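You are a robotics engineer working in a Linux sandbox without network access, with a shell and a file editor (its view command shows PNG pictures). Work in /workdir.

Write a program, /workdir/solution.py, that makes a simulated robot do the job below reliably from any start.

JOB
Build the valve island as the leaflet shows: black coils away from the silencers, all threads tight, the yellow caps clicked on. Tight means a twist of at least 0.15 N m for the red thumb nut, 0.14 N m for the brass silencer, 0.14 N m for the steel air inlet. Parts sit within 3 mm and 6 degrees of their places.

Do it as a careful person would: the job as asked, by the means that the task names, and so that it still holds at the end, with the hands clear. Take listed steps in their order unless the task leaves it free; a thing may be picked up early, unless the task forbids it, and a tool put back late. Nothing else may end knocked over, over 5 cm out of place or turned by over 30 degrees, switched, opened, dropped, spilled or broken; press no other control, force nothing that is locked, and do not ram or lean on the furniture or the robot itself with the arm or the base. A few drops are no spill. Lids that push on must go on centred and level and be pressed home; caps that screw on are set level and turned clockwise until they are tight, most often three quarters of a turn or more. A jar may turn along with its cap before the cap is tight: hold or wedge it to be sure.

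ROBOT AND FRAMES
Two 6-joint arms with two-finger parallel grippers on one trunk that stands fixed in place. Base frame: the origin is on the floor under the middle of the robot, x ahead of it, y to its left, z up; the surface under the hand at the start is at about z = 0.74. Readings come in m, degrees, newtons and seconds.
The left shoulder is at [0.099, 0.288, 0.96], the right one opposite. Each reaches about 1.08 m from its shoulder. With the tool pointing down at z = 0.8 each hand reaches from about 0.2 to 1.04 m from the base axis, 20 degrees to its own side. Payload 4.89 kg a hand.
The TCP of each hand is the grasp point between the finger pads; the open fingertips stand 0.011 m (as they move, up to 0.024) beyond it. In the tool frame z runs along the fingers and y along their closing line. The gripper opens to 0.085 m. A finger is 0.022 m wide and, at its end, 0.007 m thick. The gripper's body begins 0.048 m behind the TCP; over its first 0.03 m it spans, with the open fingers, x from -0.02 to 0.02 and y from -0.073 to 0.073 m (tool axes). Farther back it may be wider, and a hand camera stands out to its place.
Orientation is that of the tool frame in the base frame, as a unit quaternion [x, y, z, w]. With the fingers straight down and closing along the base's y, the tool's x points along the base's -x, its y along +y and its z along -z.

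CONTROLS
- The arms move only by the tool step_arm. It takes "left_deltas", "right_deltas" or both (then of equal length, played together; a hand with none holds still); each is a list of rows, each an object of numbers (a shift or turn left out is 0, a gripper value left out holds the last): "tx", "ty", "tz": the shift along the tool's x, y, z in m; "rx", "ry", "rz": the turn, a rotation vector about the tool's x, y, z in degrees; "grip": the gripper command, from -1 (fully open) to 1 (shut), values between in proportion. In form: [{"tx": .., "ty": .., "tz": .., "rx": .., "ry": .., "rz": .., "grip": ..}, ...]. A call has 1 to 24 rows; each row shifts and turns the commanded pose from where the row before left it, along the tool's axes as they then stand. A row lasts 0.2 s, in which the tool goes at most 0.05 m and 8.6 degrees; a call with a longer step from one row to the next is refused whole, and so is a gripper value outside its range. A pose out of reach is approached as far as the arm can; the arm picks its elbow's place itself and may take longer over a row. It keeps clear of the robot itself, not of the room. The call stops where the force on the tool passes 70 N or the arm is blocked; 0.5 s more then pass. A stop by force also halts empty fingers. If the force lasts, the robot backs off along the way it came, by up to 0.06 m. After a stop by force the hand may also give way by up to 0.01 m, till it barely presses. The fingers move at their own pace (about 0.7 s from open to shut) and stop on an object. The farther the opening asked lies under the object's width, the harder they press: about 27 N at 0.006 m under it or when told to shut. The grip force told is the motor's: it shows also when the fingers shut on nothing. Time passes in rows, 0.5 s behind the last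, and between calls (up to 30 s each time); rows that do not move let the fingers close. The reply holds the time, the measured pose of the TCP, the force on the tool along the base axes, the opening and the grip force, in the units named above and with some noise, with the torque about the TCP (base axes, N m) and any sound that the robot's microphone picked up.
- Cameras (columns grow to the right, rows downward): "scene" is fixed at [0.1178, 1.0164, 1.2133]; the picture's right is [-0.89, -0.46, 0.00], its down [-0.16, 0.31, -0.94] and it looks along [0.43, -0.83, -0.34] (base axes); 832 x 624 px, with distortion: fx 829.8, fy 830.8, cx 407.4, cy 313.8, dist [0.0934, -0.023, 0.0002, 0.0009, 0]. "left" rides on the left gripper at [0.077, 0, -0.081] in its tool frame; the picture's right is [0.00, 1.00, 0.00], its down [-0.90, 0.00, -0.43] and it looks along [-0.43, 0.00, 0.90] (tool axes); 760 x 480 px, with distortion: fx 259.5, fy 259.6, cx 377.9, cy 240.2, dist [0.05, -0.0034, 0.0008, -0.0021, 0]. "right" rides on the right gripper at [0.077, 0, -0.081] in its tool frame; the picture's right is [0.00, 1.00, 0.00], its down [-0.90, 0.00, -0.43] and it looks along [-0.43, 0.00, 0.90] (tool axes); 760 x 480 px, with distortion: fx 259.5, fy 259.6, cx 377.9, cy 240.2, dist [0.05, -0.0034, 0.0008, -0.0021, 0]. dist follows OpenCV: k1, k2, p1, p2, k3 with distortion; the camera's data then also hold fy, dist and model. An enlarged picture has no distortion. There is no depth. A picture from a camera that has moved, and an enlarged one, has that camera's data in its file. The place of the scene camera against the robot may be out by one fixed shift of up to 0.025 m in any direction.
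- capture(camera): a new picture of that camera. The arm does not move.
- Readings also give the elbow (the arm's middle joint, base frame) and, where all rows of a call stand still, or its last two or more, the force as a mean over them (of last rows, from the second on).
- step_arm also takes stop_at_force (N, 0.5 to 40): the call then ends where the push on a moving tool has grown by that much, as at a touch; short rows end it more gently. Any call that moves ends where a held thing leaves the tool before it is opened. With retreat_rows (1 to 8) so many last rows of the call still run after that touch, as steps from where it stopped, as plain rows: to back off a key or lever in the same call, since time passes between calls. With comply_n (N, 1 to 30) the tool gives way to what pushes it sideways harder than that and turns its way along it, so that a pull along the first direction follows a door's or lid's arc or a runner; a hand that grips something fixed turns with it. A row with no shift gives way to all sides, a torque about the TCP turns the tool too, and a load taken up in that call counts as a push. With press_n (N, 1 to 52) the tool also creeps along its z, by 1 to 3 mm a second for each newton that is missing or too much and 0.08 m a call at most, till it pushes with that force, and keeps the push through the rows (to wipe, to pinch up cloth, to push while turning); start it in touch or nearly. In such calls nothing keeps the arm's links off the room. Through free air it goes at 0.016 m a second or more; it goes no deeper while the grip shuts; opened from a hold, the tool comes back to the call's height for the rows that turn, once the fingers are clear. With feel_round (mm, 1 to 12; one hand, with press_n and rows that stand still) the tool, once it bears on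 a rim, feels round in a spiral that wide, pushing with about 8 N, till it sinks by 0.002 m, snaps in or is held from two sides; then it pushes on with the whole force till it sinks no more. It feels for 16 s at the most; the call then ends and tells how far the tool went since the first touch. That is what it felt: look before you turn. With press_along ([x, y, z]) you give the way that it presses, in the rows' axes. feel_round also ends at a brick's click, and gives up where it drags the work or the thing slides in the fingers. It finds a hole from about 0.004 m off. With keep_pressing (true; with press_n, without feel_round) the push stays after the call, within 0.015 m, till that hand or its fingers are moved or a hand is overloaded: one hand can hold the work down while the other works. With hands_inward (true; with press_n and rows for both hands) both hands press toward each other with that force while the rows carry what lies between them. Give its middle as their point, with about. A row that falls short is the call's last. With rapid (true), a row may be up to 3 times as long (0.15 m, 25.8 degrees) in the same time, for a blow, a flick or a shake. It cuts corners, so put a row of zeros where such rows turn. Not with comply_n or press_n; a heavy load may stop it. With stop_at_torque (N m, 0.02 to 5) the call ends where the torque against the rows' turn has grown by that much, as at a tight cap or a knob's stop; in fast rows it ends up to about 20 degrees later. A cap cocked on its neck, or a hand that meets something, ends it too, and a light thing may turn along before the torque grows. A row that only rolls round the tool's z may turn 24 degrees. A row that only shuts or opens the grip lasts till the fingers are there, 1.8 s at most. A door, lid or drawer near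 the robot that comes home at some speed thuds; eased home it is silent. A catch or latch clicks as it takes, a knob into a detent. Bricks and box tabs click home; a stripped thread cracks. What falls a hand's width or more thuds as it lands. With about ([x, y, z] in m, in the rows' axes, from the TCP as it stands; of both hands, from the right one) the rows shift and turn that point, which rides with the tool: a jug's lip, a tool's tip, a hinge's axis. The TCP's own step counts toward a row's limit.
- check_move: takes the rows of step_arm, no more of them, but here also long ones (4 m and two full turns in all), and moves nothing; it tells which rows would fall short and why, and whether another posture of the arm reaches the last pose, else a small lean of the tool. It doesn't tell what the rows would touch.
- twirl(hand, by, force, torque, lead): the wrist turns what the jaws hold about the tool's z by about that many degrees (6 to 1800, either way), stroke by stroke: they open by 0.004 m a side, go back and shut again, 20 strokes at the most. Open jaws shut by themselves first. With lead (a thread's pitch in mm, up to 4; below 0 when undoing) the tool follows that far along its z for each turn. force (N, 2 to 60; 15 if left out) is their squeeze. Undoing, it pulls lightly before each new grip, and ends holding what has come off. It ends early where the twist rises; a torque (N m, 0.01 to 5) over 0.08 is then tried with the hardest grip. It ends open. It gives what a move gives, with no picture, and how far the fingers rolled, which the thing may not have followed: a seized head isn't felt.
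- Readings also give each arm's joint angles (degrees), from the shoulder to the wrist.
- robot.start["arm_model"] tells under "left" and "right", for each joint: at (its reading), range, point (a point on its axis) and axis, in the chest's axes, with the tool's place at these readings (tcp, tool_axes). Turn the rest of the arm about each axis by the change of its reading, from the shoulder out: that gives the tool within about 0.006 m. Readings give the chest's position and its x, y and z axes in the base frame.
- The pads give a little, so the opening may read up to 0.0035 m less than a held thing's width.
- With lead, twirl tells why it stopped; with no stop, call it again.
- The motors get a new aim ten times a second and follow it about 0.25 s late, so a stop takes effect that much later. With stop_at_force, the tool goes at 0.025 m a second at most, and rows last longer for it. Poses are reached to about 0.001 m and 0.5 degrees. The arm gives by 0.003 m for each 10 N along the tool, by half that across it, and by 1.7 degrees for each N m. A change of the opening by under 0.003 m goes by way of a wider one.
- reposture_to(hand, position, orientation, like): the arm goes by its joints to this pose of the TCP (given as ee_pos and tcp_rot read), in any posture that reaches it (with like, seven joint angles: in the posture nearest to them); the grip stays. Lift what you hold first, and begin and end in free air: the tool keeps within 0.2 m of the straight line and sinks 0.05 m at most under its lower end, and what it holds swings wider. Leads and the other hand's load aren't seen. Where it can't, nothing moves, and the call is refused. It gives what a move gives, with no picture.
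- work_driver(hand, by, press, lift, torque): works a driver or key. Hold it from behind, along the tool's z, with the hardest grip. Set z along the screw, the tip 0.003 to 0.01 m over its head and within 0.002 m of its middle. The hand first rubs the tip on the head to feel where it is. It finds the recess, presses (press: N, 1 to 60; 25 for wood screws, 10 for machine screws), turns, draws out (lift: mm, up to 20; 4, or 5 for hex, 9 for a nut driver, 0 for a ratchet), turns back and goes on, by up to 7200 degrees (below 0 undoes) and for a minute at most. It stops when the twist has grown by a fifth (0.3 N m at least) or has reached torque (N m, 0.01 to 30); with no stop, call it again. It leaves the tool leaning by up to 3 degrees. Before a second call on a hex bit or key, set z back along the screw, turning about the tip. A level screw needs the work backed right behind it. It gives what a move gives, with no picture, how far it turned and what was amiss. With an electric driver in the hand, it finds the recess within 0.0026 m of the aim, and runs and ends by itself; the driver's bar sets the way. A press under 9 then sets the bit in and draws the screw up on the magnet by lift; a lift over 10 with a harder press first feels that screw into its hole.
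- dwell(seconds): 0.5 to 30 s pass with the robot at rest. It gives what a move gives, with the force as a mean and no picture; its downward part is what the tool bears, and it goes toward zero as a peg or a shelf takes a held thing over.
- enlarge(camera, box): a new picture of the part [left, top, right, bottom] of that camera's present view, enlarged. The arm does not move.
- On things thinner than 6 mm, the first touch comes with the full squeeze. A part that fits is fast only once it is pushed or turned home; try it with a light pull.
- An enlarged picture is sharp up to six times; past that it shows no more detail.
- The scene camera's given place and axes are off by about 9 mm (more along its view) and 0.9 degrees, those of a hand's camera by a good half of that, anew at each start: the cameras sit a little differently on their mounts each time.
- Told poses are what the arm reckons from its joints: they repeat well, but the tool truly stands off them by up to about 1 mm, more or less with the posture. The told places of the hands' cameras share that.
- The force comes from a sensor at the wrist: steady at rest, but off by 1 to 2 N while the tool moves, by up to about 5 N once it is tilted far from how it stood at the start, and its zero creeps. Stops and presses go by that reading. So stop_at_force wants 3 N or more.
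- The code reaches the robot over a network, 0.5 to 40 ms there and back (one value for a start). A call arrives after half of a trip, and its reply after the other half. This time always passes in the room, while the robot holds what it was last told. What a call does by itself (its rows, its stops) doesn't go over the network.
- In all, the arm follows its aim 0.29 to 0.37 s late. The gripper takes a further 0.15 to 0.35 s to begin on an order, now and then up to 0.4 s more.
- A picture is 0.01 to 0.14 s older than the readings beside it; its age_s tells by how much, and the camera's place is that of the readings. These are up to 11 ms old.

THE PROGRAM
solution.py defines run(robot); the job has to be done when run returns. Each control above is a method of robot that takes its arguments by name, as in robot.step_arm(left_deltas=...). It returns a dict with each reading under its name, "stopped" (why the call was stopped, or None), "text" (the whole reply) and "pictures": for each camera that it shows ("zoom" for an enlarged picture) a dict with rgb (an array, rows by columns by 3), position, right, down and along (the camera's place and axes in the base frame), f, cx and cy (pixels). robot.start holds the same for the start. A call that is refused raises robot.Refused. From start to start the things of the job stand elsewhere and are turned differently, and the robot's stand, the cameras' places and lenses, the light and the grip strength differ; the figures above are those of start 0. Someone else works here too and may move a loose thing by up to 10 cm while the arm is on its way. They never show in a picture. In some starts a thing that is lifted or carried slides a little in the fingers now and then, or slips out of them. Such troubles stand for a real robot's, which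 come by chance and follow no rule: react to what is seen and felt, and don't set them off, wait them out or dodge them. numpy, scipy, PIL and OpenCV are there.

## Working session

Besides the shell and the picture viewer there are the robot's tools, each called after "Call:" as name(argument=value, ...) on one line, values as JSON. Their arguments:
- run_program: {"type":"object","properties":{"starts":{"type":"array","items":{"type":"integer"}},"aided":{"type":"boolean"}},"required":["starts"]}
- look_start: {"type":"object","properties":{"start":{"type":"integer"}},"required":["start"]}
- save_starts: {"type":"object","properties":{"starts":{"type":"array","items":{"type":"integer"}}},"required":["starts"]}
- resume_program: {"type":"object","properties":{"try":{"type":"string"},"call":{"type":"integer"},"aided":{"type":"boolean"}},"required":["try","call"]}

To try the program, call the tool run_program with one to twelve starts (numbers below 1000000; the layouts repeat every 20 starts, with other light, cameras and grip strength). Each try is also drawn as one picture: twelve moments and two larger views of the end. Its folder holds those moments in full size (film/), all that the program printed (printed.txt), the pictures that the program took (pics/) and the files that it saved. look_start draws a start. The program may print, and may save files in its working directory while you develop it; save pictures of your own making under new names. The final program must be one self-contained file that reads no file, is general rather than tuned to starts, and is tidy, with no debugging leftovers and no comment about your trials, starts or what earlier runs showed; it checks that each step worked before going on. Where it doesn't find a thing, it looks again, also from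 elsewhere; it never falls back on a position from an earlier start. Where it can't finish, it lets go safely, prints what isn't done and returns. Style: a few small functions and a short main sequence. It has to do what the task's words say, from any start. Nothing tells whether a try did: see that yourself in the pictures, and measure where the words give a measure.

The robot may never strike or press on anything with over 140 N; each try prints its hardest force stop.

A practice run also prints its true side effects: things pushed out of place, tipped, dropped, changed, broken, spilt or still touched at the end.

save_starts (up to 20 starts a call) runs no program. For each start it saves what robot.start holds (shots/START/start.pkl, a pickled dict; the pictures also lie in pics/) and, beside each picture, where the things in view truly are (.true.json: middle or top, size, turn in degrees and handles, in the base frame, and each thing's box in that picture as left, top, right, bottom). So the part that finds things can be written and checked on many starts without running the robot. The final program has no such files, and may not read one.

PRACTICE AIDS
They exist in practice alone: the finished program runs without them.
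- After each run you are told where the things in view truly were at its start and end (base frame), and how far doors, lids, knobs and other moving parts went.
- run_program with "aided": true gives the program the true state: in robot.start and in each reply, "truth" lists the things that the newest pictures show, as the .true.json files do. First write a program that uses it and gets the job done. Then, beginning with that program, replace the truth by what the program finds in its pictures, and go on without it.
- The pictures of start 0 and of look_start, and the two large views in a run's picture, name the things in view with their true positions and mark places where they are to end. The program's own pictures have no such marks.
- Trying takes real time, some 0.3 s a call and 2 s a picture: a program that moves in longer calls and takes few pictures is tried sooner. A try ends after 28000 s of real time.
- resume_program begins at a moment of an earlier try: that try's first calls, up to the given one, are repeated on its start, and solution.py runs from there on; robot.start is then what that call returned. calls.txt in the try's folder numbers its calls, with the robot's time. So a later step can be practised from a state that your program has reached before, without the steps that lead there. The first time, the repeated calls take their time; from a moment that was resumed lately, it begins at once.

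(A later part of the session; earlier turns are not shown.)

View /workdir/view/m0.png

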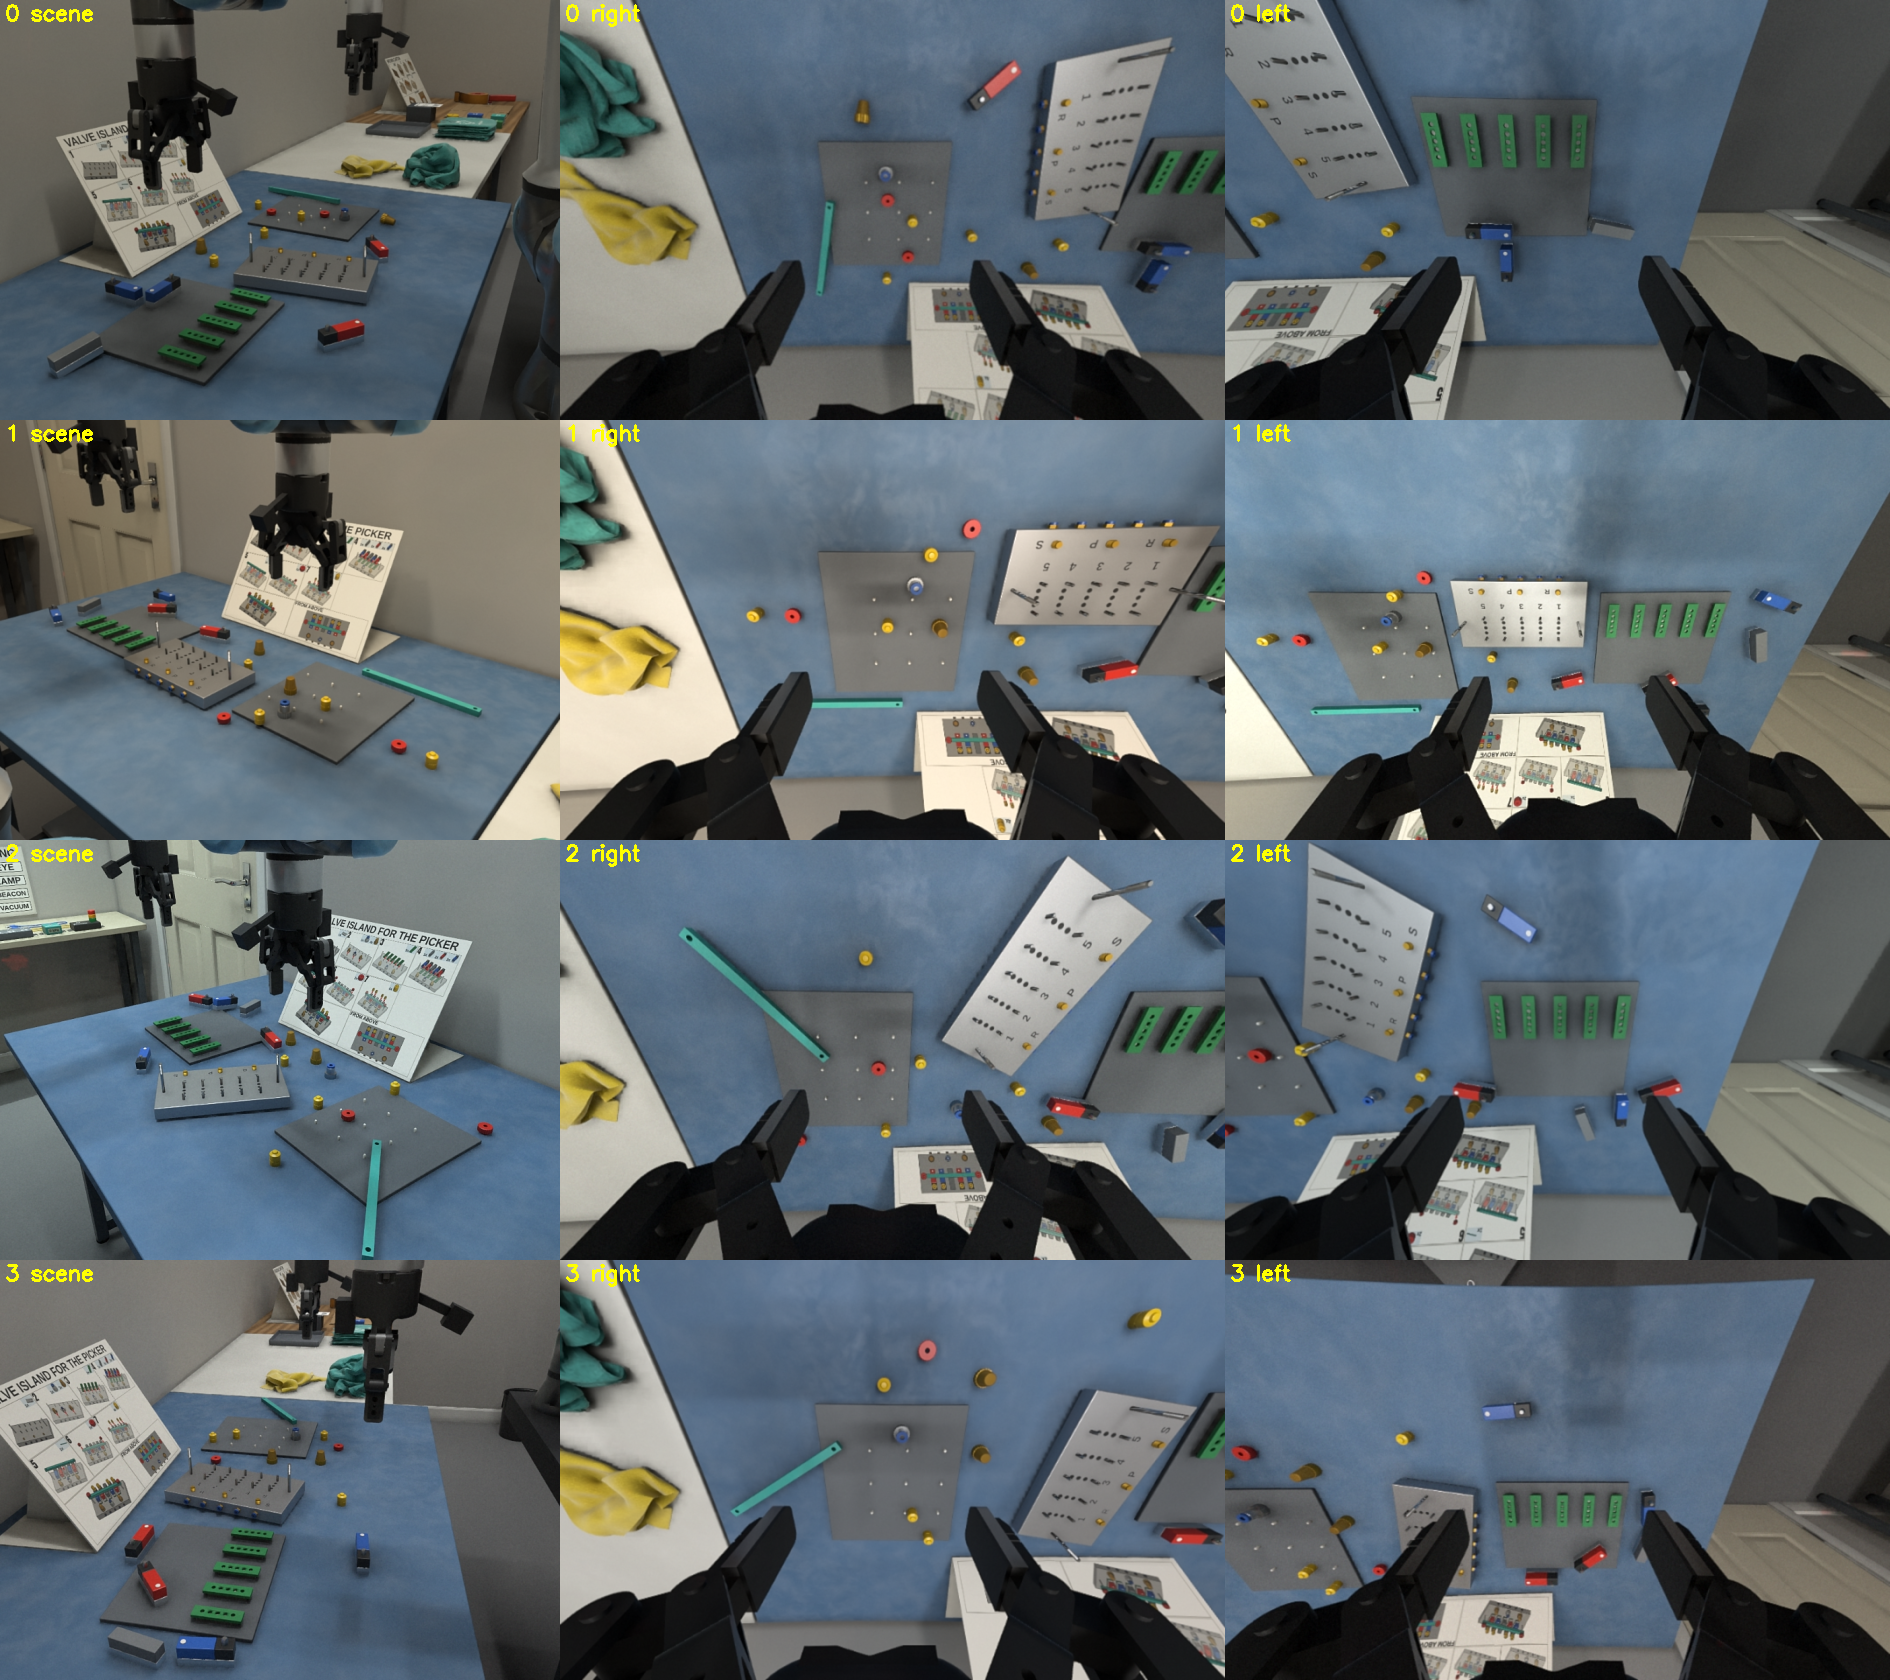

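```bash
cd /workdir; cat > lib0.py <<'EOF'
import numpy as np, cv2, os, pickle, time, sys
from scipy.spatial.transform import Rotation as Rot

def down(yaw=0.0, pitch=0.0):
    """fingers down; yaw about base z; camera is on the tool's +x side"""
    return Rot.from_euler('z', yaw, degrees=True).as_matrix() @ np.diag([-1.,1,-1]) @ Rot.from_euler('y', pitch, degrees=True).as_matrix()

class Arm:
    def __init__(s, robot, side):
        s.robot, s.side = robot, side
        s.take(robot.start)
    def take(s, r):
        s.r = r
        s.p = np.array(r[s.side+'_ee_pos']); s.R = Rot.from_quat(r[s.side+'_tcp_rot']).as_matrix()
        return r
    def rows(s, p, R, step=0.045, turn=8.0):
        rv = Rot.from_matrix(s.R.T @ R).as_rotvec()
        n = int(max(1, np.ceil(np.linalg.norm(p - s.p)/step), np.ceil(np.degrees(np.linalg.norm(rv))/turn)))
        out = []
        for i in range(n):
            Ri = s.R @ Rot.from_rotvec(rv*i/n).as_matrix()
            t = Ri.T @ (p - s.p)/n
            out.append(dict(zip(['tx','ty','tz','rx','ry','rz'], map(float, [*t, *np.degrees(rv/n)]))))
        return out
    def go(s, p, R=None, step=0.045, turn=8.0, **kw):
        rows = s.rows(np.array(p, float), s.R if R is None else R, step, turn)
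        for i in range(0, len(rows), 24):
            r = s.take(s.robot.step_arm(**{s.side+'_deltas': rows[i:i+24]}, **kw))
            if r['stopped']: print('stopped', r['stopped']); break
        return r
    def grip(s, g):
        return s.take(s.robot.step_arm(**{s.side+'_deltas': [{'grip': g}]}))

def keep(name, pic):
    pickle.dump(pic, open(name+'.pkl','wb'))
    cv2.imwrite(name+'.png', pic['rgb'][:,:,::-1])
EOF
cat lib0.py > solution.py; cat >> solution.py <<'EOF'
def run(robot):
    print(os.getcwd(), os.listdir('.'), os.path.exists('/workdir/lib0.py'), os.cpu_count())
    print([m for m in dir(robot) if not m.startswith('_')])
    L, R = Arm(robot,'left'), Arm(robot,'right')
    t=time.time()
    r=L.go([0.45,0.6,1.1], down(0)); print(time.time()-t); print(r['text']); print(r.keys(), r['pictures'].keys())
    r=R.go([0.45,-0.45,1.1], down(0))
    t=time.time()
    r=robot.capture(camera='scene'); print(time.time()-t, r['text']); keep('a_scene', r['pictures']['scene'])
    t=time.time()
    r=robot.enlarge(camera='scene', box=[330,140,610,370]); print(time.time()-t, r['text']); keep('a_leaf', r['pictures']['zoom'])
    print({k:(v if k!='rgb' else v.shape) for k,v in r['pictures']['zoom'].items()})
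    r=R.go([0.75,0.05,1.0], down(0,35)); print(r['text'])
    r=robot.capture(camera='right'); keep('a_r1', r['pictures']['right'])
    t=time.time()
    r=robot.enlarge(camera='right', box=[230,60,530,360]); keep('a_r1z', r['pictures']['zoom']); print(time.time()-t, r['text'])
    print({k:(v if k!='rgb' else v.shape) for k,v in r['pictures']['zoom'].items()})
EOF
```

```text
(no output)
```

Call:
run_program(starts=[1])

```text
start 1: the program ran to its end; ended at 8 s after 7 calls; force stops 0; side effects: none; picture: runs/003_start1/film.png
truly, at the start (base frame, m): valve manifold middle [0.599, 0.14, 0.785], turned -90.0 degrees; green gasket middle [0.615, 0.52, 0.759], turned -90.0 degrees; blue vacuum valve middle [0.847, 0.531, 0.759], turned 3.0 degrees; green gasket middle [0.615, 0.47, 0.759], turned -90.0 degrees; red blow-off valve middle [0.762, 0.233, 0.759], turned -164.0 degrees; green gasket middle [0.615, 0.42, 0.759], turned -90.0 degrees; grey blanking block middle [0.671, 0.622, 0.755], turned 111.0 degrees; green gasket middle [0.615, 0.37, 0.759], turned -90.0 degrees; blue vacuum valve middle [0.577, 0.622, 0.759], turned -20.0 degrees; green gasket middle [0.615, 0.32, 0.759], turned -90.0 degrees; red blow-off valve middle [0.769, 0.438, 0.767], turned -144.0 degrees; teal clamp bar middle [0.848, -0.245, 0.746], turned 90.0 degrees; yellow signal cap middle [0.656, -0.363, 0.752], turned -25.0 degrees; yellow signal cap middle [0.562, -0.093, 0.76], turned -120.0 degrees; yellow signal cap middle [0.702, 0.067, 0.752], turned -149.0 degrees; yellow signal cap middle [0.672, -0.154, 0.76], turned -115.0 degrees
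truly, at the end (base frame, m): valve manifold middle [0.599, 0.14, 0.785], turned -90.0 degrees; green gasket middle [0.615, 0.52, 0.759], turned -90.0 degrees; blue vacuum valve middle [0.847, 0.531, 0.759], turned 3.0 degrees; green gasket middle [0.615, 0.47, 0.759], turned -90.0 degrees; red blow-off valve middle [0.762, 0.233, 0.759], turned -164.0 degrees; green gasket middle [0.615, 0.42, 0.759], turned -90.0 degrees; grey blanking block middle [0.671, 0.622, 0.755], turned 111.0 degrees; green gasket middle [0.615, 0.37, 0.759], turned -90.0 degrees; blue vacuum valve middle [0.577, 0.622, 0.759], turned -20.0 degrees; green gasket middle [0.615, 0.32, 0.759], turned -90.0 degrees; red blow-off valve middle [0.769, 0.438, 0.767], turned -144.0 degrees; teal clamp bar middle [0.848, -0.245, 0.746], turned 90.0 degrees; yellow signal cap middle [0.656, -0.363, 0.752], turned -25.0 degrees; yellow signal cap middle [0.562, -0.093, 0.76], turned -120.0 degrees; yellow signal cap middle [0.702, 0.067, 0.752], turned -149.0 degrees; yellow signal cap middle [0.672, -0.154, 0.76], turned -115.0 degrees
 0.3579, 1.377]
right_ee_pos: [0.5924, -0.1496, 1.014]
right_tcp_rot: [0.0, 1.0, -0.002, -0.001]
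right_ft_force: [0.3, 0.0, -0.5]
right_moment: [-0.01, 0.04, 0.0]
right_opening: 0.0853
right_grasp_force: 0.0
right_joint angles: [14.0, 14.7, 0.0, 92.4, 106.9, 90.1, 14.0]
right_elbow: [0.1629, -0.3871, 1.3709]
left joints allow a turn about the tool's z of: [130.0, -210.0]
chest position: [0.0, 0.0, 0.96]
chest axes: [[1.0, 0.0001, 0.0], [-0.0001, 1.0, 0.0], [0.0, 0.0, 1.0]]
dict_keys(['stopped', 'text', 'clock', 'left_ee_pos', 'left_tcp_rot', 'left_ft_force', 'left_moment', 'left_opening', 'left_grasp_force', 'left_joint angles', 'left_elbow', 'right_ee_pos', 'right_tcp_rot', 'right_ft_force', 'right_moment', 'right_opening', 'right_grasp_force', 'right_joint angles', 'right_elbow', "left joints allow a turn about the tool's z of", 'chest position', 'chest axes', 'pictures']) dict_keys([])
0.9760394096374512 taken
0.9026575088500977 2.74 times; it has an f, cx and cy of its own
{'position': array([-1.0000e-03, -5.9010e-01,  1.2352e+00]), 'right': array([ 0.661 , -0.7504,  0.    ]), 'down': array([-0.2883, -0.2539, -0.9233]), 'along': array([ 0.6928,  0.6103, -0.3842]), 'f': 2099.7, 'cx': 246.2, 'cy': 473.3, 'age_s': 0.08, 'rgb': (627, 832, 3)}
clock: 8.4
left_ee_pos: [0.4494, 0.6003, 1.0997]
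left_tcp_rot: [0.001, 1.0, 0.0, 0.0]
left_ft_force: [0.1, 0.3, -0.1]
left_moment: [-0.04, 0.02, 0.0]
left_opening: 0.0853
left_grasp_force: 0.0
left_joint angles: [-43.1, -11.2, 0.0, 106.4, 95.1, 90.0, -43.1]
left_elbow: [0.0042, 0.3579, 1.377]
right_ee_pos: [0.7013, -0.0307, 1.0151]
right_tcp_rot: [0.002, 0.968, 0.001, -0.252]
right_ft_force: [0.3, -1.4, 1.7]
right_moment: [0.14, -0.04, -0.11]
right_opening: 0.0853
right_grasp_force: 0.2
right_joint angles: [18.1, 65.9, 0.0, 3.2, 41.2, 81.1, 16.1]
right_elbow: [0.427, -0.2932, 1.1342]
right hand out of reach, approached as far as the arm can: row 12 (row 12: joint 3 at its end (1 is at the shoulder); short by 0.011 m and 1.0 degrees)
right joints allow a turn about the tool's z of: [150.0, -190.0]
chest position: [0.0, -0.0001, 0.96]
chest axes: [[1.0, 0.0001, 0.0], [-0.0001, 1.0, 0.0], [0.0, 0.0, 1.0]]
0.6147806644439697 1.62 times; it has an f, cx and cy of its own
{'position': array([ 0.6743, -0.0299,  1.1236]), 'right': array([0.0054, 1.    , 0.002 ]), 'down': array([ 0.9978, -0.0052, -0.0651]), 'along': array([-0.0651,  0.0024, -0.9979]), 'f': 421.5, 'cx': 375.8, 'cy': 286.6, 'age_s': 0.025, 'rgb': (479, 760, 3)}
```

```bash
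cd /workdir; ls -R runs/003_start1 | head -50; head -8 runs/003_start1/printed.txt; cat runs/003_start1/calls.txt
```

```text
runs/003_start1:
a_leaf.pkl
a_leaf.png
a_r1.pkl
a_r1.png
a_r1z.pkl
a_r1z.png
a_scene.pkl
a_scene.png
calls.txt
film
film.png
pics
printed.txt
solution.py

runs/003_start1/film:
00_0s.png
01_0s.png
02_0s.png
03_5s.png
04_5s.png
05_5s.png
06_5s.png
07_5s.png
08_5s.png
09_8s.png
10_8s.png
11_8s.png

runs/003_start1/pics:
000_left.json
000_left.png
000_right.json
000_right.png
000_scene.json
000_scene.png
003_scene.json
003_scene.png
004_zoom.json
004_zoom.png
006_right.json
006_right.png
007_zoom.json
007_zoom.png
/workdir/runs/003_start1 ['.link', 'solution.py', 'printed.txt', 'pics'] True 2
['Refused', 'start']
1.4862475395202637
clock: 2.5
left_ee_pos: [0.4497, 0.5999, 1.0997]
left_tcp_rot: [0.001, 1.0, -0.002, 0.001]
left_ft_force: [0.2, 0.0, 0.0]
left_moment: [0.02, 0.02, 0.04]
1 2.5 s step_arm
2 4.8 s step_arm
3 4.8 s capture
4 4.9 s enlarge
5 8.4 s step_arm
6 8.4 s capture
7 8.4 s enlarge
```

View /workdir/runs/003_start1/a_leaf.png

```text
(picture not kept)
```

```bash
cd /workdir; cat > leaf.py <<'EOF'
import pickle, numpy as np, cv2, json
def proj(pic,P):
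    d=P-pic['position']
    x=d@pic['right'];y=d@pic['down'];z=d@pic['along']
    x=x/z;y=y/z
    if 'dist' in pic:
        k1,k2,p1,p2,k3=pic['dist']; r2=x*x+y*y; f=1+k1*r2+k2*r2*r2
        x,y=x*f+2*p1*x*y+p2*(r2+2*x*x), y*f+p1*(r2+2*y*y)+2*p2*x*y
    return (x*pic['f']+pic['cx']).astype(np.float32),(y*pic.get('fy',pic['f'])+pic['cy']).astype(np.float32)
ims=[]
for s in range(20):
    S=pickle.load(open(f'shots/{s}/start.pkl','rb'))
    pic=S['pictures']['scene']
    T=[t for t in json.load(open(f'shots/{s}/pics/000_scene.true.json'))['things'] if 'gasket' in t['name']]
    gx=np.mean([t['centre'][0] for t in T]); gy=np.mean([t['centre'][1] for t in T])
    u,v=np.meshgrid(np.linspace(0.25,-0.25,400),np.linspace(0.25,-0.03,224))
    x0=gx+0.27
    P=np.stack([x0+v*0.6,gy-0.3+u,0.74+v*0.8],-1)
    mx,my=proj(pic,P)
    im=cv2.remap(pic['rgb'],mx,my,cv2.INTER_CUBIC)[:,:,::-1].copy()
    cv2.putText(im,f'{s}',(5,20),0,0.7,(0,255,255),2)
    ims.append(im)
cv2.imwrite('view/leaf.png',np.vstack([np.hstack(ims[i:i+4]) for i in range(0,20,4)]))
EOF
python3 leaf.py
```

```text
(no output)
```

View /workdir/view/leaf.png

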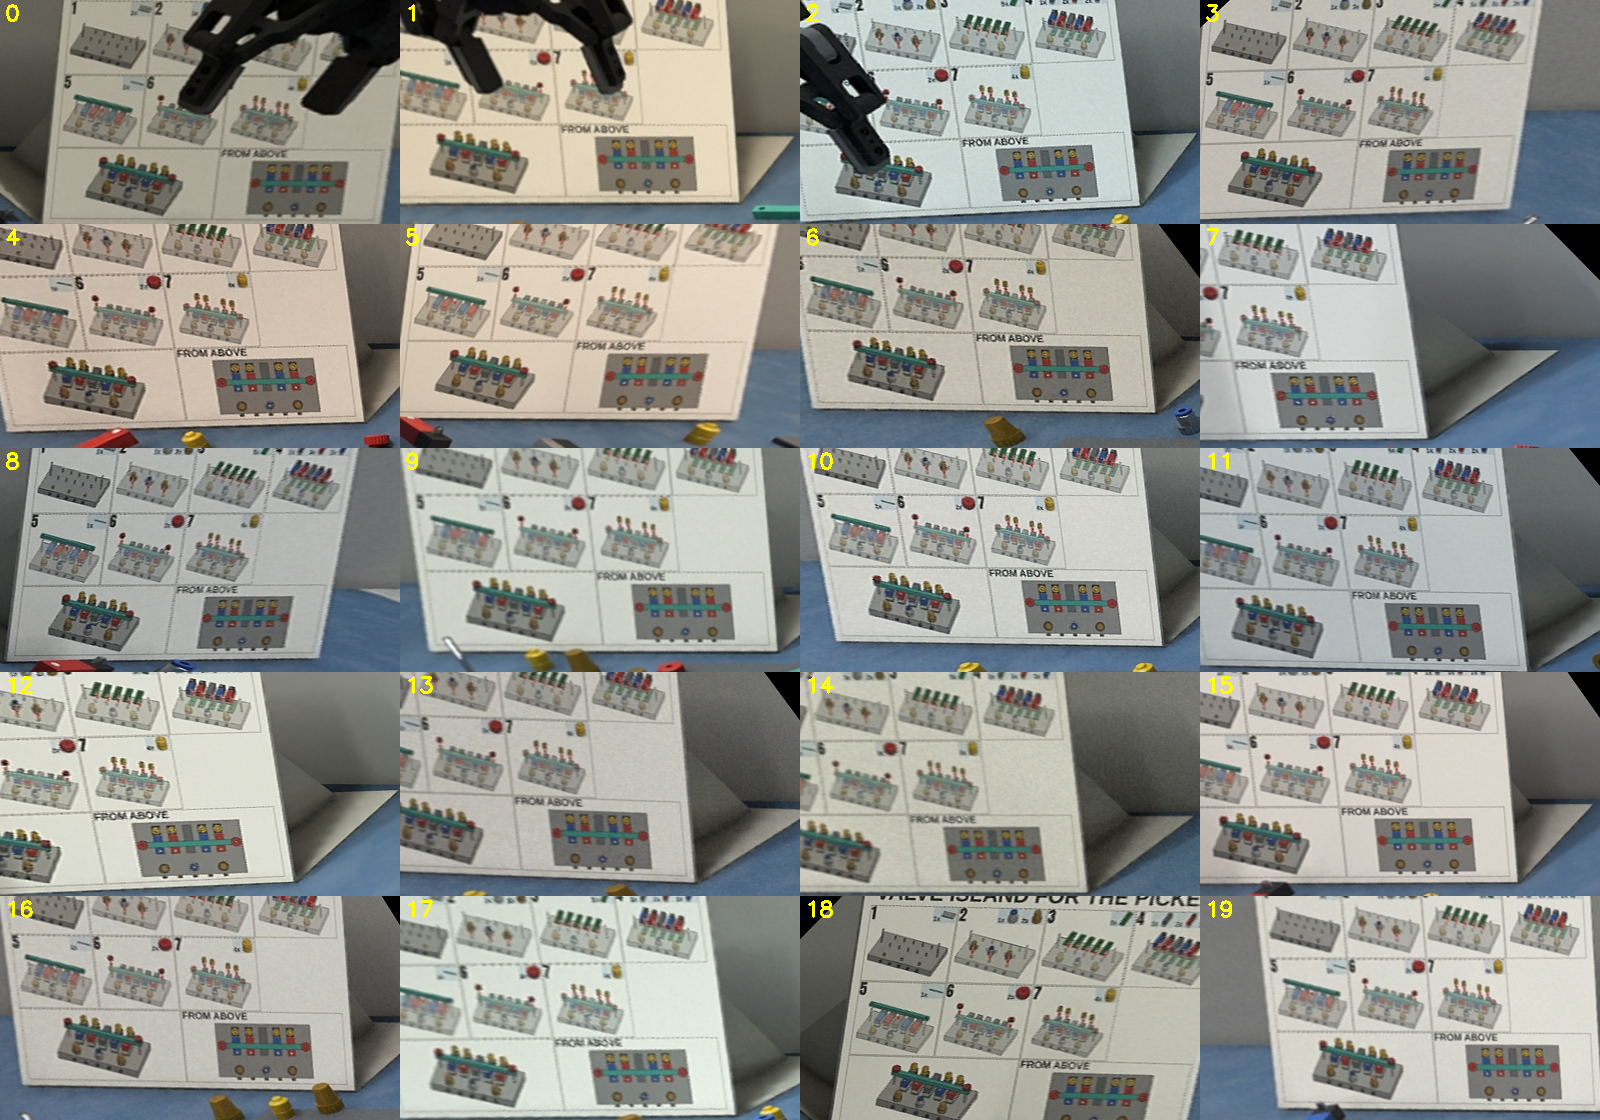

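```bash
cd /workdir; cat >> lib0.py <<'EOF'

def project(pic, P):
    d = np.asarray(P, float) - pic['position']
    x, y, z = d@pic['right'], d@pic['down'], d@pic['along']
    x, y = x/z, y/z
    if 'dist' in pic:
        k1,k2,p1,p2,k3 = pic['dist']; r2 = x*x+y*y; f = 1+k1*r2+k2*r2*r2
        x, y = x*f+2*p1*x*y+p2*(r2+2*x*x), y*f+p1*(r2+2*y*y)+2*p2*x*y
    return np.stack([x*pic['f']+pic['cx'], y*pic.get('fy',pic['f'])+pic['cy']], -1)

def zoom_at(arm, P, half, name=None):
    c = arm.robot.start['pictures'][arm.side]
    R0 = Rot.from_quat(arm.robot.start[arm.side+'_tcp_rot']).as_matrix(); p0 = np.array(arm.robot.start[arm.side+'_ee_pos'])
    D = arm.R @ R0.T
    cam = dict(c, position=arm.p + D@(c['position']-p0), right=D@c['right'], down=D@c['down'], along=D@c['along'])
    u, v = project(cam, P); h = half*c['f']/((np.array(P)-cam['position'])@cam['along']); w = h*760/480
    h=min(h,239); w=min(w,379)
    u = np.clip(u, w, 759-w); v = np.clip(v, h, 479-h)
    r = arm.robot.enlarge(camera=arm.side, box=[int(u-w), int(v-h), int(u+w), int(v+h)])
    pic = r['pictures']['zoom']; pic['tcp'] = (np.array(r[arm.side+'_ee_pos']), np.array(r[arm.side+'_tcp_rot']))
    if name: keep(name, pic)
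    return pic

def view_from(arm, P, dist, yaw, pitch):
    R = down(yaw, pitch)
    cam = np.array([0.077,0,-0.081]); along = np.array([-0.43,0,0.9]); dn = np.array([-0.9,0,-0.43])
    aim = along - 0.25*dn; aim /= np.linalg.norm(aim)
    return arm.go(np.array(P) - R@(cam + aim*dist), R)
EOF
cat lib0.py > solution.py; cat >> solution.py <<'EOF'
def run(robot):
    L, R = Arm(robot,'left'), Arm(robot,'right')
    R.go([0.45,-0.45,1.1], down(0))
    M=[0.599,0.14,0.77]
    view_from(L, M, 0.22, 0, 10); zoom_at(L, M, 0.09, 'm_top')
    view_from(L, M, 0.22, 0, -35); zoom_at(L, M, 0.09, 'm_obl'); zoom_at(L, [0.56,0.2,0.78], 0.035, 'm_obl2'); zoom_at(L, [0.62,0.23,0.79], 0.04, 'm_obl3')
    G=[0.615,0.42,0.76]
    view_from(L, G, 0.2, 0, 10); zoom_at(L, G, 0.045, 'g_top')
    L.go(L.p+[0,0,0.1]); view_from(L, G, 0.25, -90, -45); zoom_at(L, [0.615,0.52,0.755], 0.03, 'g_obl')
    L.go(L.p+[0,0,0.1]); view_from(L, [0.769, 0.438, 0.767], 0.22, -20, -45); zoom_at(L, [0.769, 0.438, 0.767], 0.035, 'v_obl');zoom_at(L, [0.671, 0.622, 0.755], 0.035, 'b_obl')
    L.go([0.45,0.6,1.1], down(0))
    P=[0.62,-0.11,0.76]
    view_from(R, P, 0.2, 0, -45); zoom_at(R, P, 0.08, 's_obl')
    zoom_at(R, [0.61,-0.1,0.76], 0.03, 's_obl2')
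    zoom_at(R, [0.54,-0.04,0.745], 0.02, 's_obl3')
    view_from(R, P, 0.2, 0, 10); zoom_at(R, P, 0.08, 's_top')
EOF
```

```text
(no output)
```

Call:
run_program(starts=[1], aided=true)

```text
start 1: the program crashed; ended at 4 s after 3 calls; force stops 0; side effects: none; picture: runs/004_start1/film.png
truly, at the start (base frame, m): valve manifold middle [0.599, 0.14, 0.785], turned -90.0 degrees; green gasket middle [0.615, 0.52, 0.759], turned -90.0 degrees; blue vacuum valve middle [0.847, 0.531, 0.759], turned 3.0 degrees; green gasket middle [0.615, 0.47, 0.759], turned -90.0 degrees; red blow-off valve middle [0.762, 0.233, 0.759], turned -164.0 degrees; green gasket middle [0.615, 0.42, 0.759], turned -90.0 degrees; grey blanking block middle [0.671, 0.622, 0.755], turned 111.0 degrees; green gasket middle [0.615, 0.37, 0.759], turned -90.0 degrees; blue vacuum valve middle [0.577, 0.622, 0.759], turned -20.0 degrees; green gasket middle [0.615, 0.32, 0.759], turned -90.0 degrees; red blow-off valve middle [0.769, 0.438, 0.767], turned -144.0 degrees; teal clamp bar middle [0.848, -0.245, 0.746], turned 90.0 degrees; yellow signal cap middle [0.656, -0.363, 0.752], turned -25.0 degrees; yellow signal cap middle [0.562, -0.093, 0.76], turned -120.0 degrees; yellow signal cap middle [0.702, 0.067, 0.752], turned -149.0 degrees; yellow signal cap middle [0.672, -0.154, 0.76], turned -115.0 degrees
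truly, at the end (base frame, m): valve manifold middle [0.599, 0.14, 0.785], turned -90.0 degrees; green gasket middle [0.615, 0.52, 0.759], turned -90.0 degrees; blue vacuum valve middle [0.847, 0.531, 0.759], turned 3.0 degrees; green gasket middle [0.615, 0.47, 0.759], turned -90.0 degrees; red blow-off valve middle [0.762, 0.233, 0.759], turned -164.0 degrees; green gasket middle [0.615, 0.42, 0.759], turned -90.0 degrees; grey blanking block middle [0.671, 0.622, 0.755], turned 111.0 degrees; green gasket middle [0.615, 0.37, 0.759], turned -90.0 degrees; blue vacuum valve middle [0.577, 0.622, 0.759], turned -20.0 degrees; green gasket middle [0.615, 0.32, 0.759], turned -90.0 degrees; red blow-off valve middle [0.769, 0.438, 0.767], turned -144.0 degrees; teal clamp bar middle [0.848, -0.245, 0.746], turned 90.0 degrees; yellow signal cap middle [0.656, -0.363, 0.752], turned -25.0 degrees; yellow signal cap middle [0.562, -0.093, 0.76], turned -120.0 degrees; yellow signal cap middle [0.702, 0.067, 0.752], turned -149.0 degrees; yellow signal cap middle [0.672, -0.154, 0.76], turned -115.0 degrees
Traceback (most recent call last):
  File "solution.py", line 69, in run
    view_from(L, M, 0.22, 0, 10); zoom_at(L, M, 0.09, 'm_top')
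                                  ~~~~~~~^^^^^^^^^^^^^^^^^^^^^
  File "solution.py", line 56, in zoom_at
    pic = r['pictures']['zoom']; pic['tcp'] = (np.array(r[arm.side+'_ee_pos']), np.array(r[arm.side+'_tcp_rot']))
                                                        ~^^^^^^^^^^^^^^^^^^^^
KeyError: 'left_ee_pos'
```

```bash
cd /workdir; sed -i "s/pic\['tcp'\] = .*/pic['tcp'] = (arm.p, arm.R)/" lib0.py solution.py
```

```text
(no output)
```

Call:
run_program(starts=[1], aided=true)

```text
start 1: the program ran to its end; ended at 24 s after 23 calls; force stops 0; side effects: none; picture: runs/005_start1/film.png
truly, at the start (base frame, m): valve manifold middle [0.599, 0.14, 0.785], turned -90.0 degrees; green gasket middle [0.615, 0.52, 0.759], turned -90.0 degrees; blue vacuum valve middle [0.847, 0.531, 0.759], turned 3.0 degrees; green gasket middle [0.615, 0.47, 0.759], turned -90.0 degrees; red blow-off valve middle [0.762, 0.233, 0.759], turned -164.0 degrees; green gasket middle [0.615, 0.42, 0.759], turned -90.0 degrees; grey blanking block middle [0.671, 0.622, 0.755], turned 111.0 degrees; green gasket middle [0.615, 0.37, 0.759], turned -90.0 degrees; blue vacuum valve middle [0.577, 0.622, 0.759], turned -20.0 degrees; green gasket middle [0.615, 0.32, 0.759], turned -90.0 degrees; red blow-off valve middle [0.769, 0.438, 0.767], turned -144.0 degrees; teal clamp bar middle [0.848, -0.245, 0.746], turned 90.0 degrees; yellow signal cap middle [0.656, -0.363, 0.752], turned -25.0 degrees; yellow signal cap middle [0.562, -0.093, 0.76], turned -120.0 degrees; yellow signal cap middle [0.702, 0.067, 0.752], turned -149.0 degrees; yellow signal cap middle [0.672, -0.154, 0.76], turned -115.0 degrees
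truly, at the end (base frame, m): valve manifold middle [0.599, 0.14, 0.785], turned -90.0 degrees; green gasket middle [0.615, 0.52, 0.759], turned -90.0 degrees; blue vacuum valve middle [0.847, 0.531, 0.759], turned 3.0 degrees; green gasket middle [0.615, 0.47, 0.759], turned -90.0 degrees; red blow-off valve middle [0.762, 0.233, 0.759], turned -164.0 degrees; green gasket middle [0.615, 0.42, 0.759], turned -90.0 degrees; grey blanking block middle [0.671, 0.622, 0.755], turned 111.0 degrees; green gasket middle [0.615, 0.37, 0.759], turned -90.0 degrees; blue vacuum valve middle [0.577, 0.622, 0.759], turned -20.0 degrees; green gasket middle [0.615, 0.32, 0.759], turned -90.0 degrees; red blow-off valve middle [0.769, 0.438, 0.767], turned -144.0 degrees; teal clamp bar middle [0.848, -0.245, 0.746], turned 90.0 degrees; yellow signal cap middle [0.656, -0.363, 0.752], turned -25.0 degrees; yellow signal cap middle [0.562, -0.093, 0.76], turned -120.0 degrees; yellow signal cap middle [0.702, 0.067, 0.752], turned -149.0 degrees; yellow signal cap middle [0.672, -0.154, 0.76], turned -115.0 degrees
```

```bash
cd /workdir; cat > tile.py <<'EOF'
import sys, cv2, numpy as np
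# tile.py out cols width files...
out, cols, W = sys.argv[1], int(sys.argv[2]), int(sys.argv[3])
ims=[]
for f in sys.argv[4:]:
    im=cv2.imread(f)
    if im is None: continue
    im=cv2.resize(im,(W,int(im.shape[0]*W/im.shape[1])),interpolation=cv2.INTER_AREA if W<im.shape[1] else cv2.INTER_CUBIC)
    cv2.putText(im,f.split('/')[-1][:-4],(4,14),0,0.45,(0,255,255),1); ims.append(im)
H=max(i.shape[0] for i in ims)
ims=[np.pad(i,((0,H-i.shape[0]),(0,0),(0,0))) for i in ims]
while len(ims)%cols: ims.append(np.zeros_like(ims[0]))
cv2.imwrite(out,np.vstack([np.hstack(ims[i:i+cols]) for i in range(0,len(ims),cols)]))
EOF
cd runs/005_start1; python3 ../../tile.py ../../view/t.png 2 760 m_top.png m_obl.png m_obl2.png m_obl3.png g_top.png g_obl.png; python3 ../../tile.py ../../view/t2.png 2 760 v_obl.png b_obl.png s_obl.png s_obl2.png s_obl3.png s_top.png
```

```text
(no output)
```

View /workdir/view/t.png

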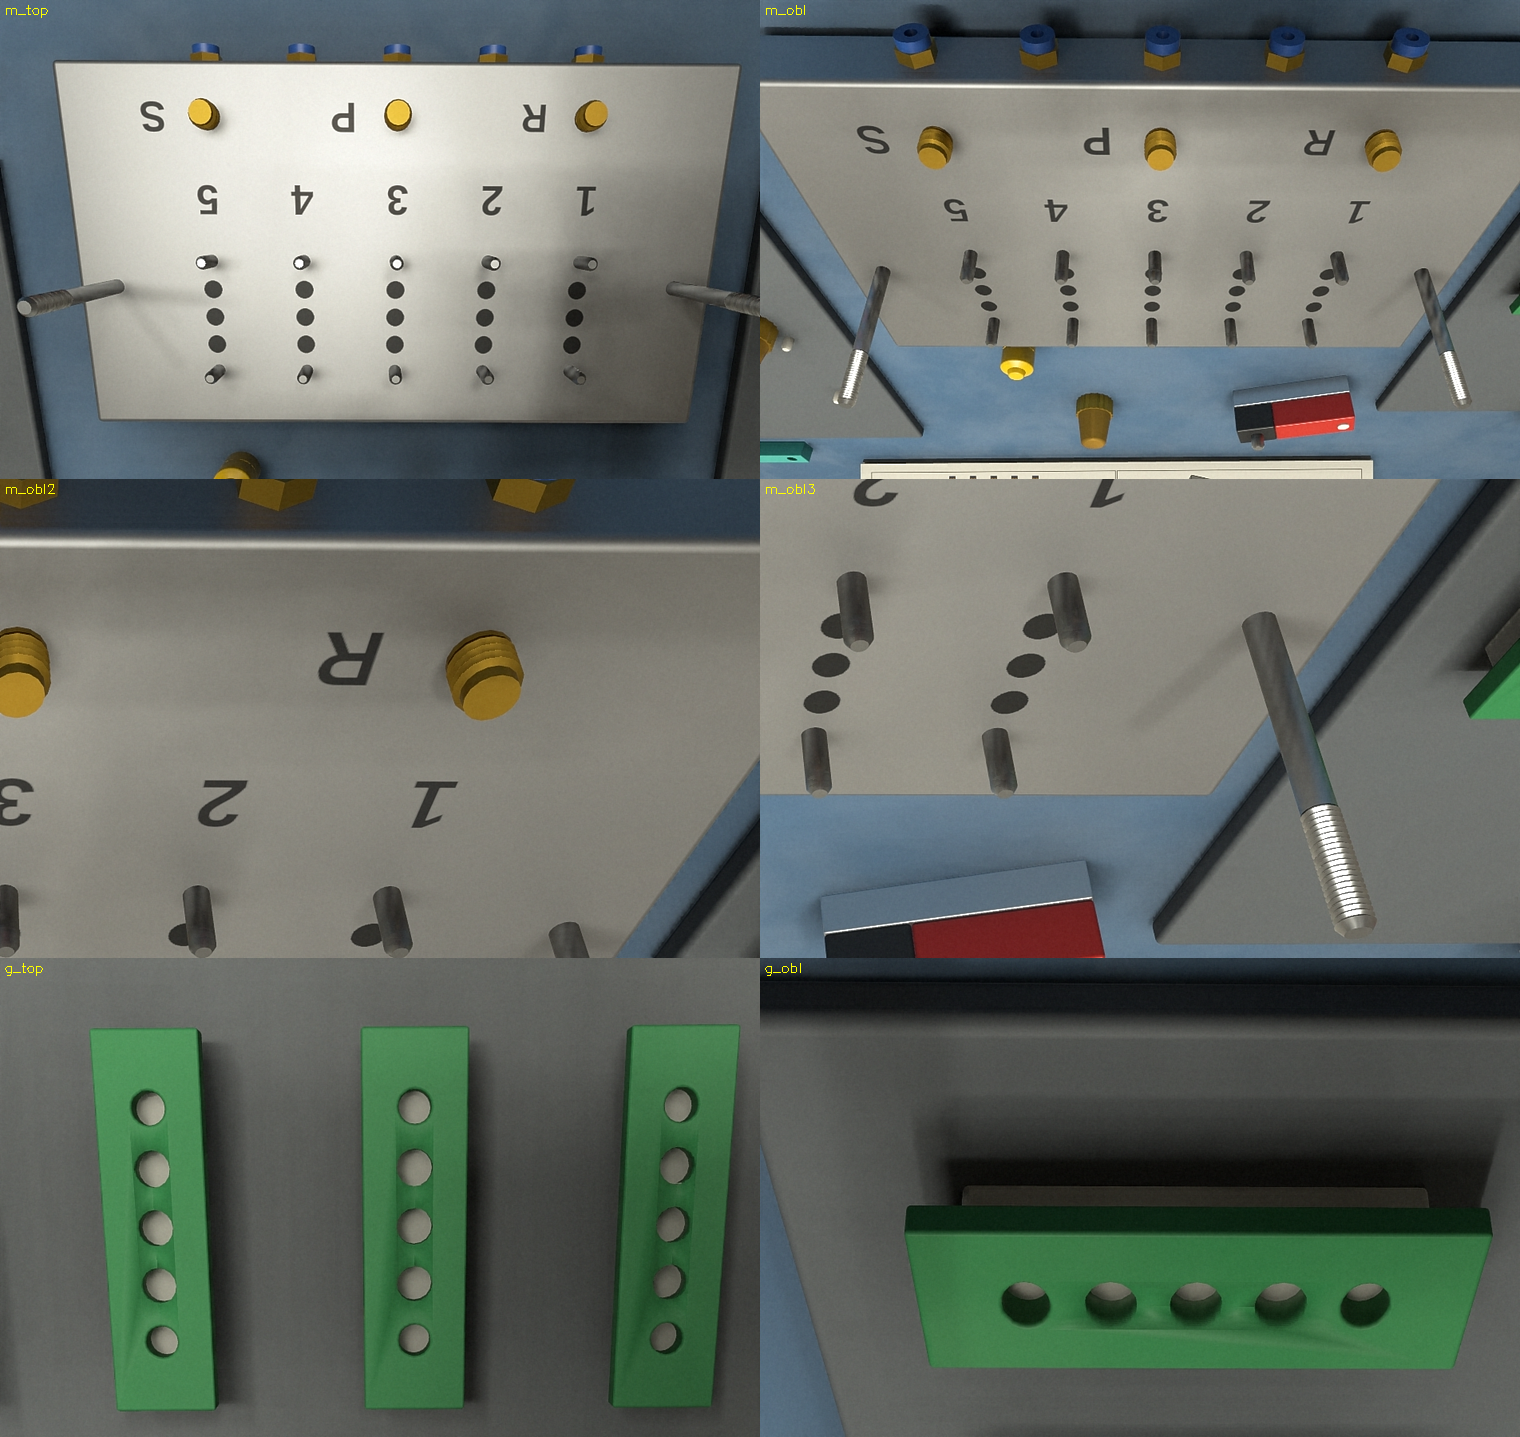

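View /workdir/view/t2.png

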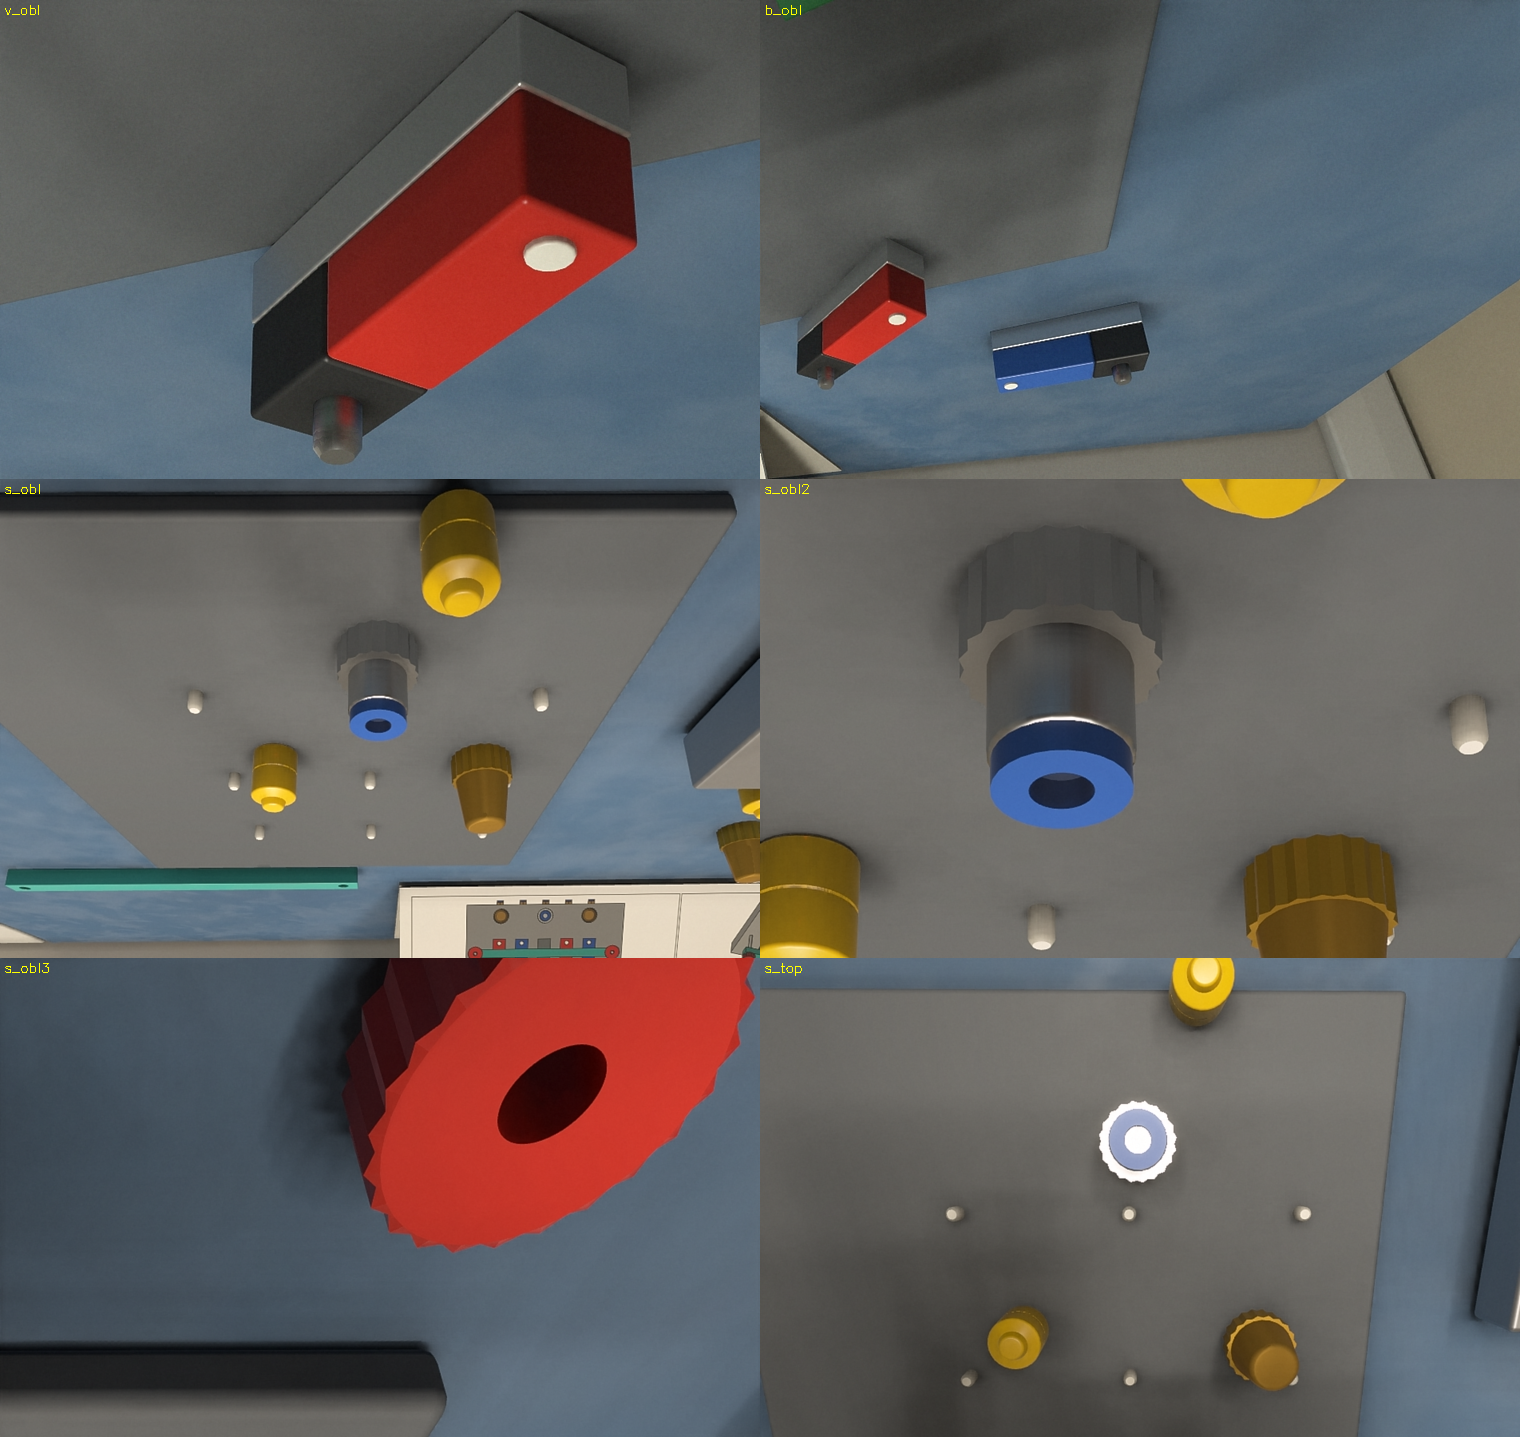

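```bash
cd /workdir
cat lib0.py > solution.py; cat >> solution.py <<'EOF'
def run(robot):
    t0=time.time()
    L, R = Arm(robot,'left'), Arm(robot,'right')
    truth = robot.start['truth']
    print(type(truth), list(truth.keys()) if isinstance(truth, dict) else len(truth)) if False else None
    things = truth if isinstance(truth, list) else sum([v if isinstance(v,list) else v['things'] for v in truth.values()], [])
    man = [t for t in things if 'manifold' in t['name']][0]
    M = np.array(man['centre'][:2]+[0.77])
    R.go([0.45,-0.5,1.08], down(0))
    for A, sg in ((L,1),(R,-1)):
        for i,(x,y) in enumerate([(0.5,0.5),(0.78,0.5),(0.78,0.17),(0.5,0.17)]):
            A.go([x,sg*y,1.08], down(0))
            r = robot.enlarge(camera=A.side, box=[188,50,568,290]); pic=r['pictures']['zoom']; pic['tcp']=(A.p,A.R); pic['r']={k:v for k,v in A.r.items() if k not in('pictures','truth')}
            keep(f'o_{A.side}{i}', pic)
        az = np.degrees(np.arctan2(M[1]-sg*0.42, M[0]-0.06))
        for i,(yaw,pitch) in enumerate([(0,-20),(-90,0),(0,0),(90,0)]):
            Rr = down(az+yaw, pitch)
            A.go(M - Rr@np.array([0.03,0,0.12]), Rr)
            A.take(robot.step_arm(**{A.side+'_deltas':[{}]}))
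            pic = zoom_at(A, M, 0.10); pic['r']={k:v for k,v in A.r.items() if k not in('pictures','truth')}
            keep(f'c_{A.side}{i}', pic)
        A.go([0.45,sg*0.5,1.08], down(0))
    print(round(t0%10000), round(time.time()-t0))
EOF
```

```text
(no output)
```

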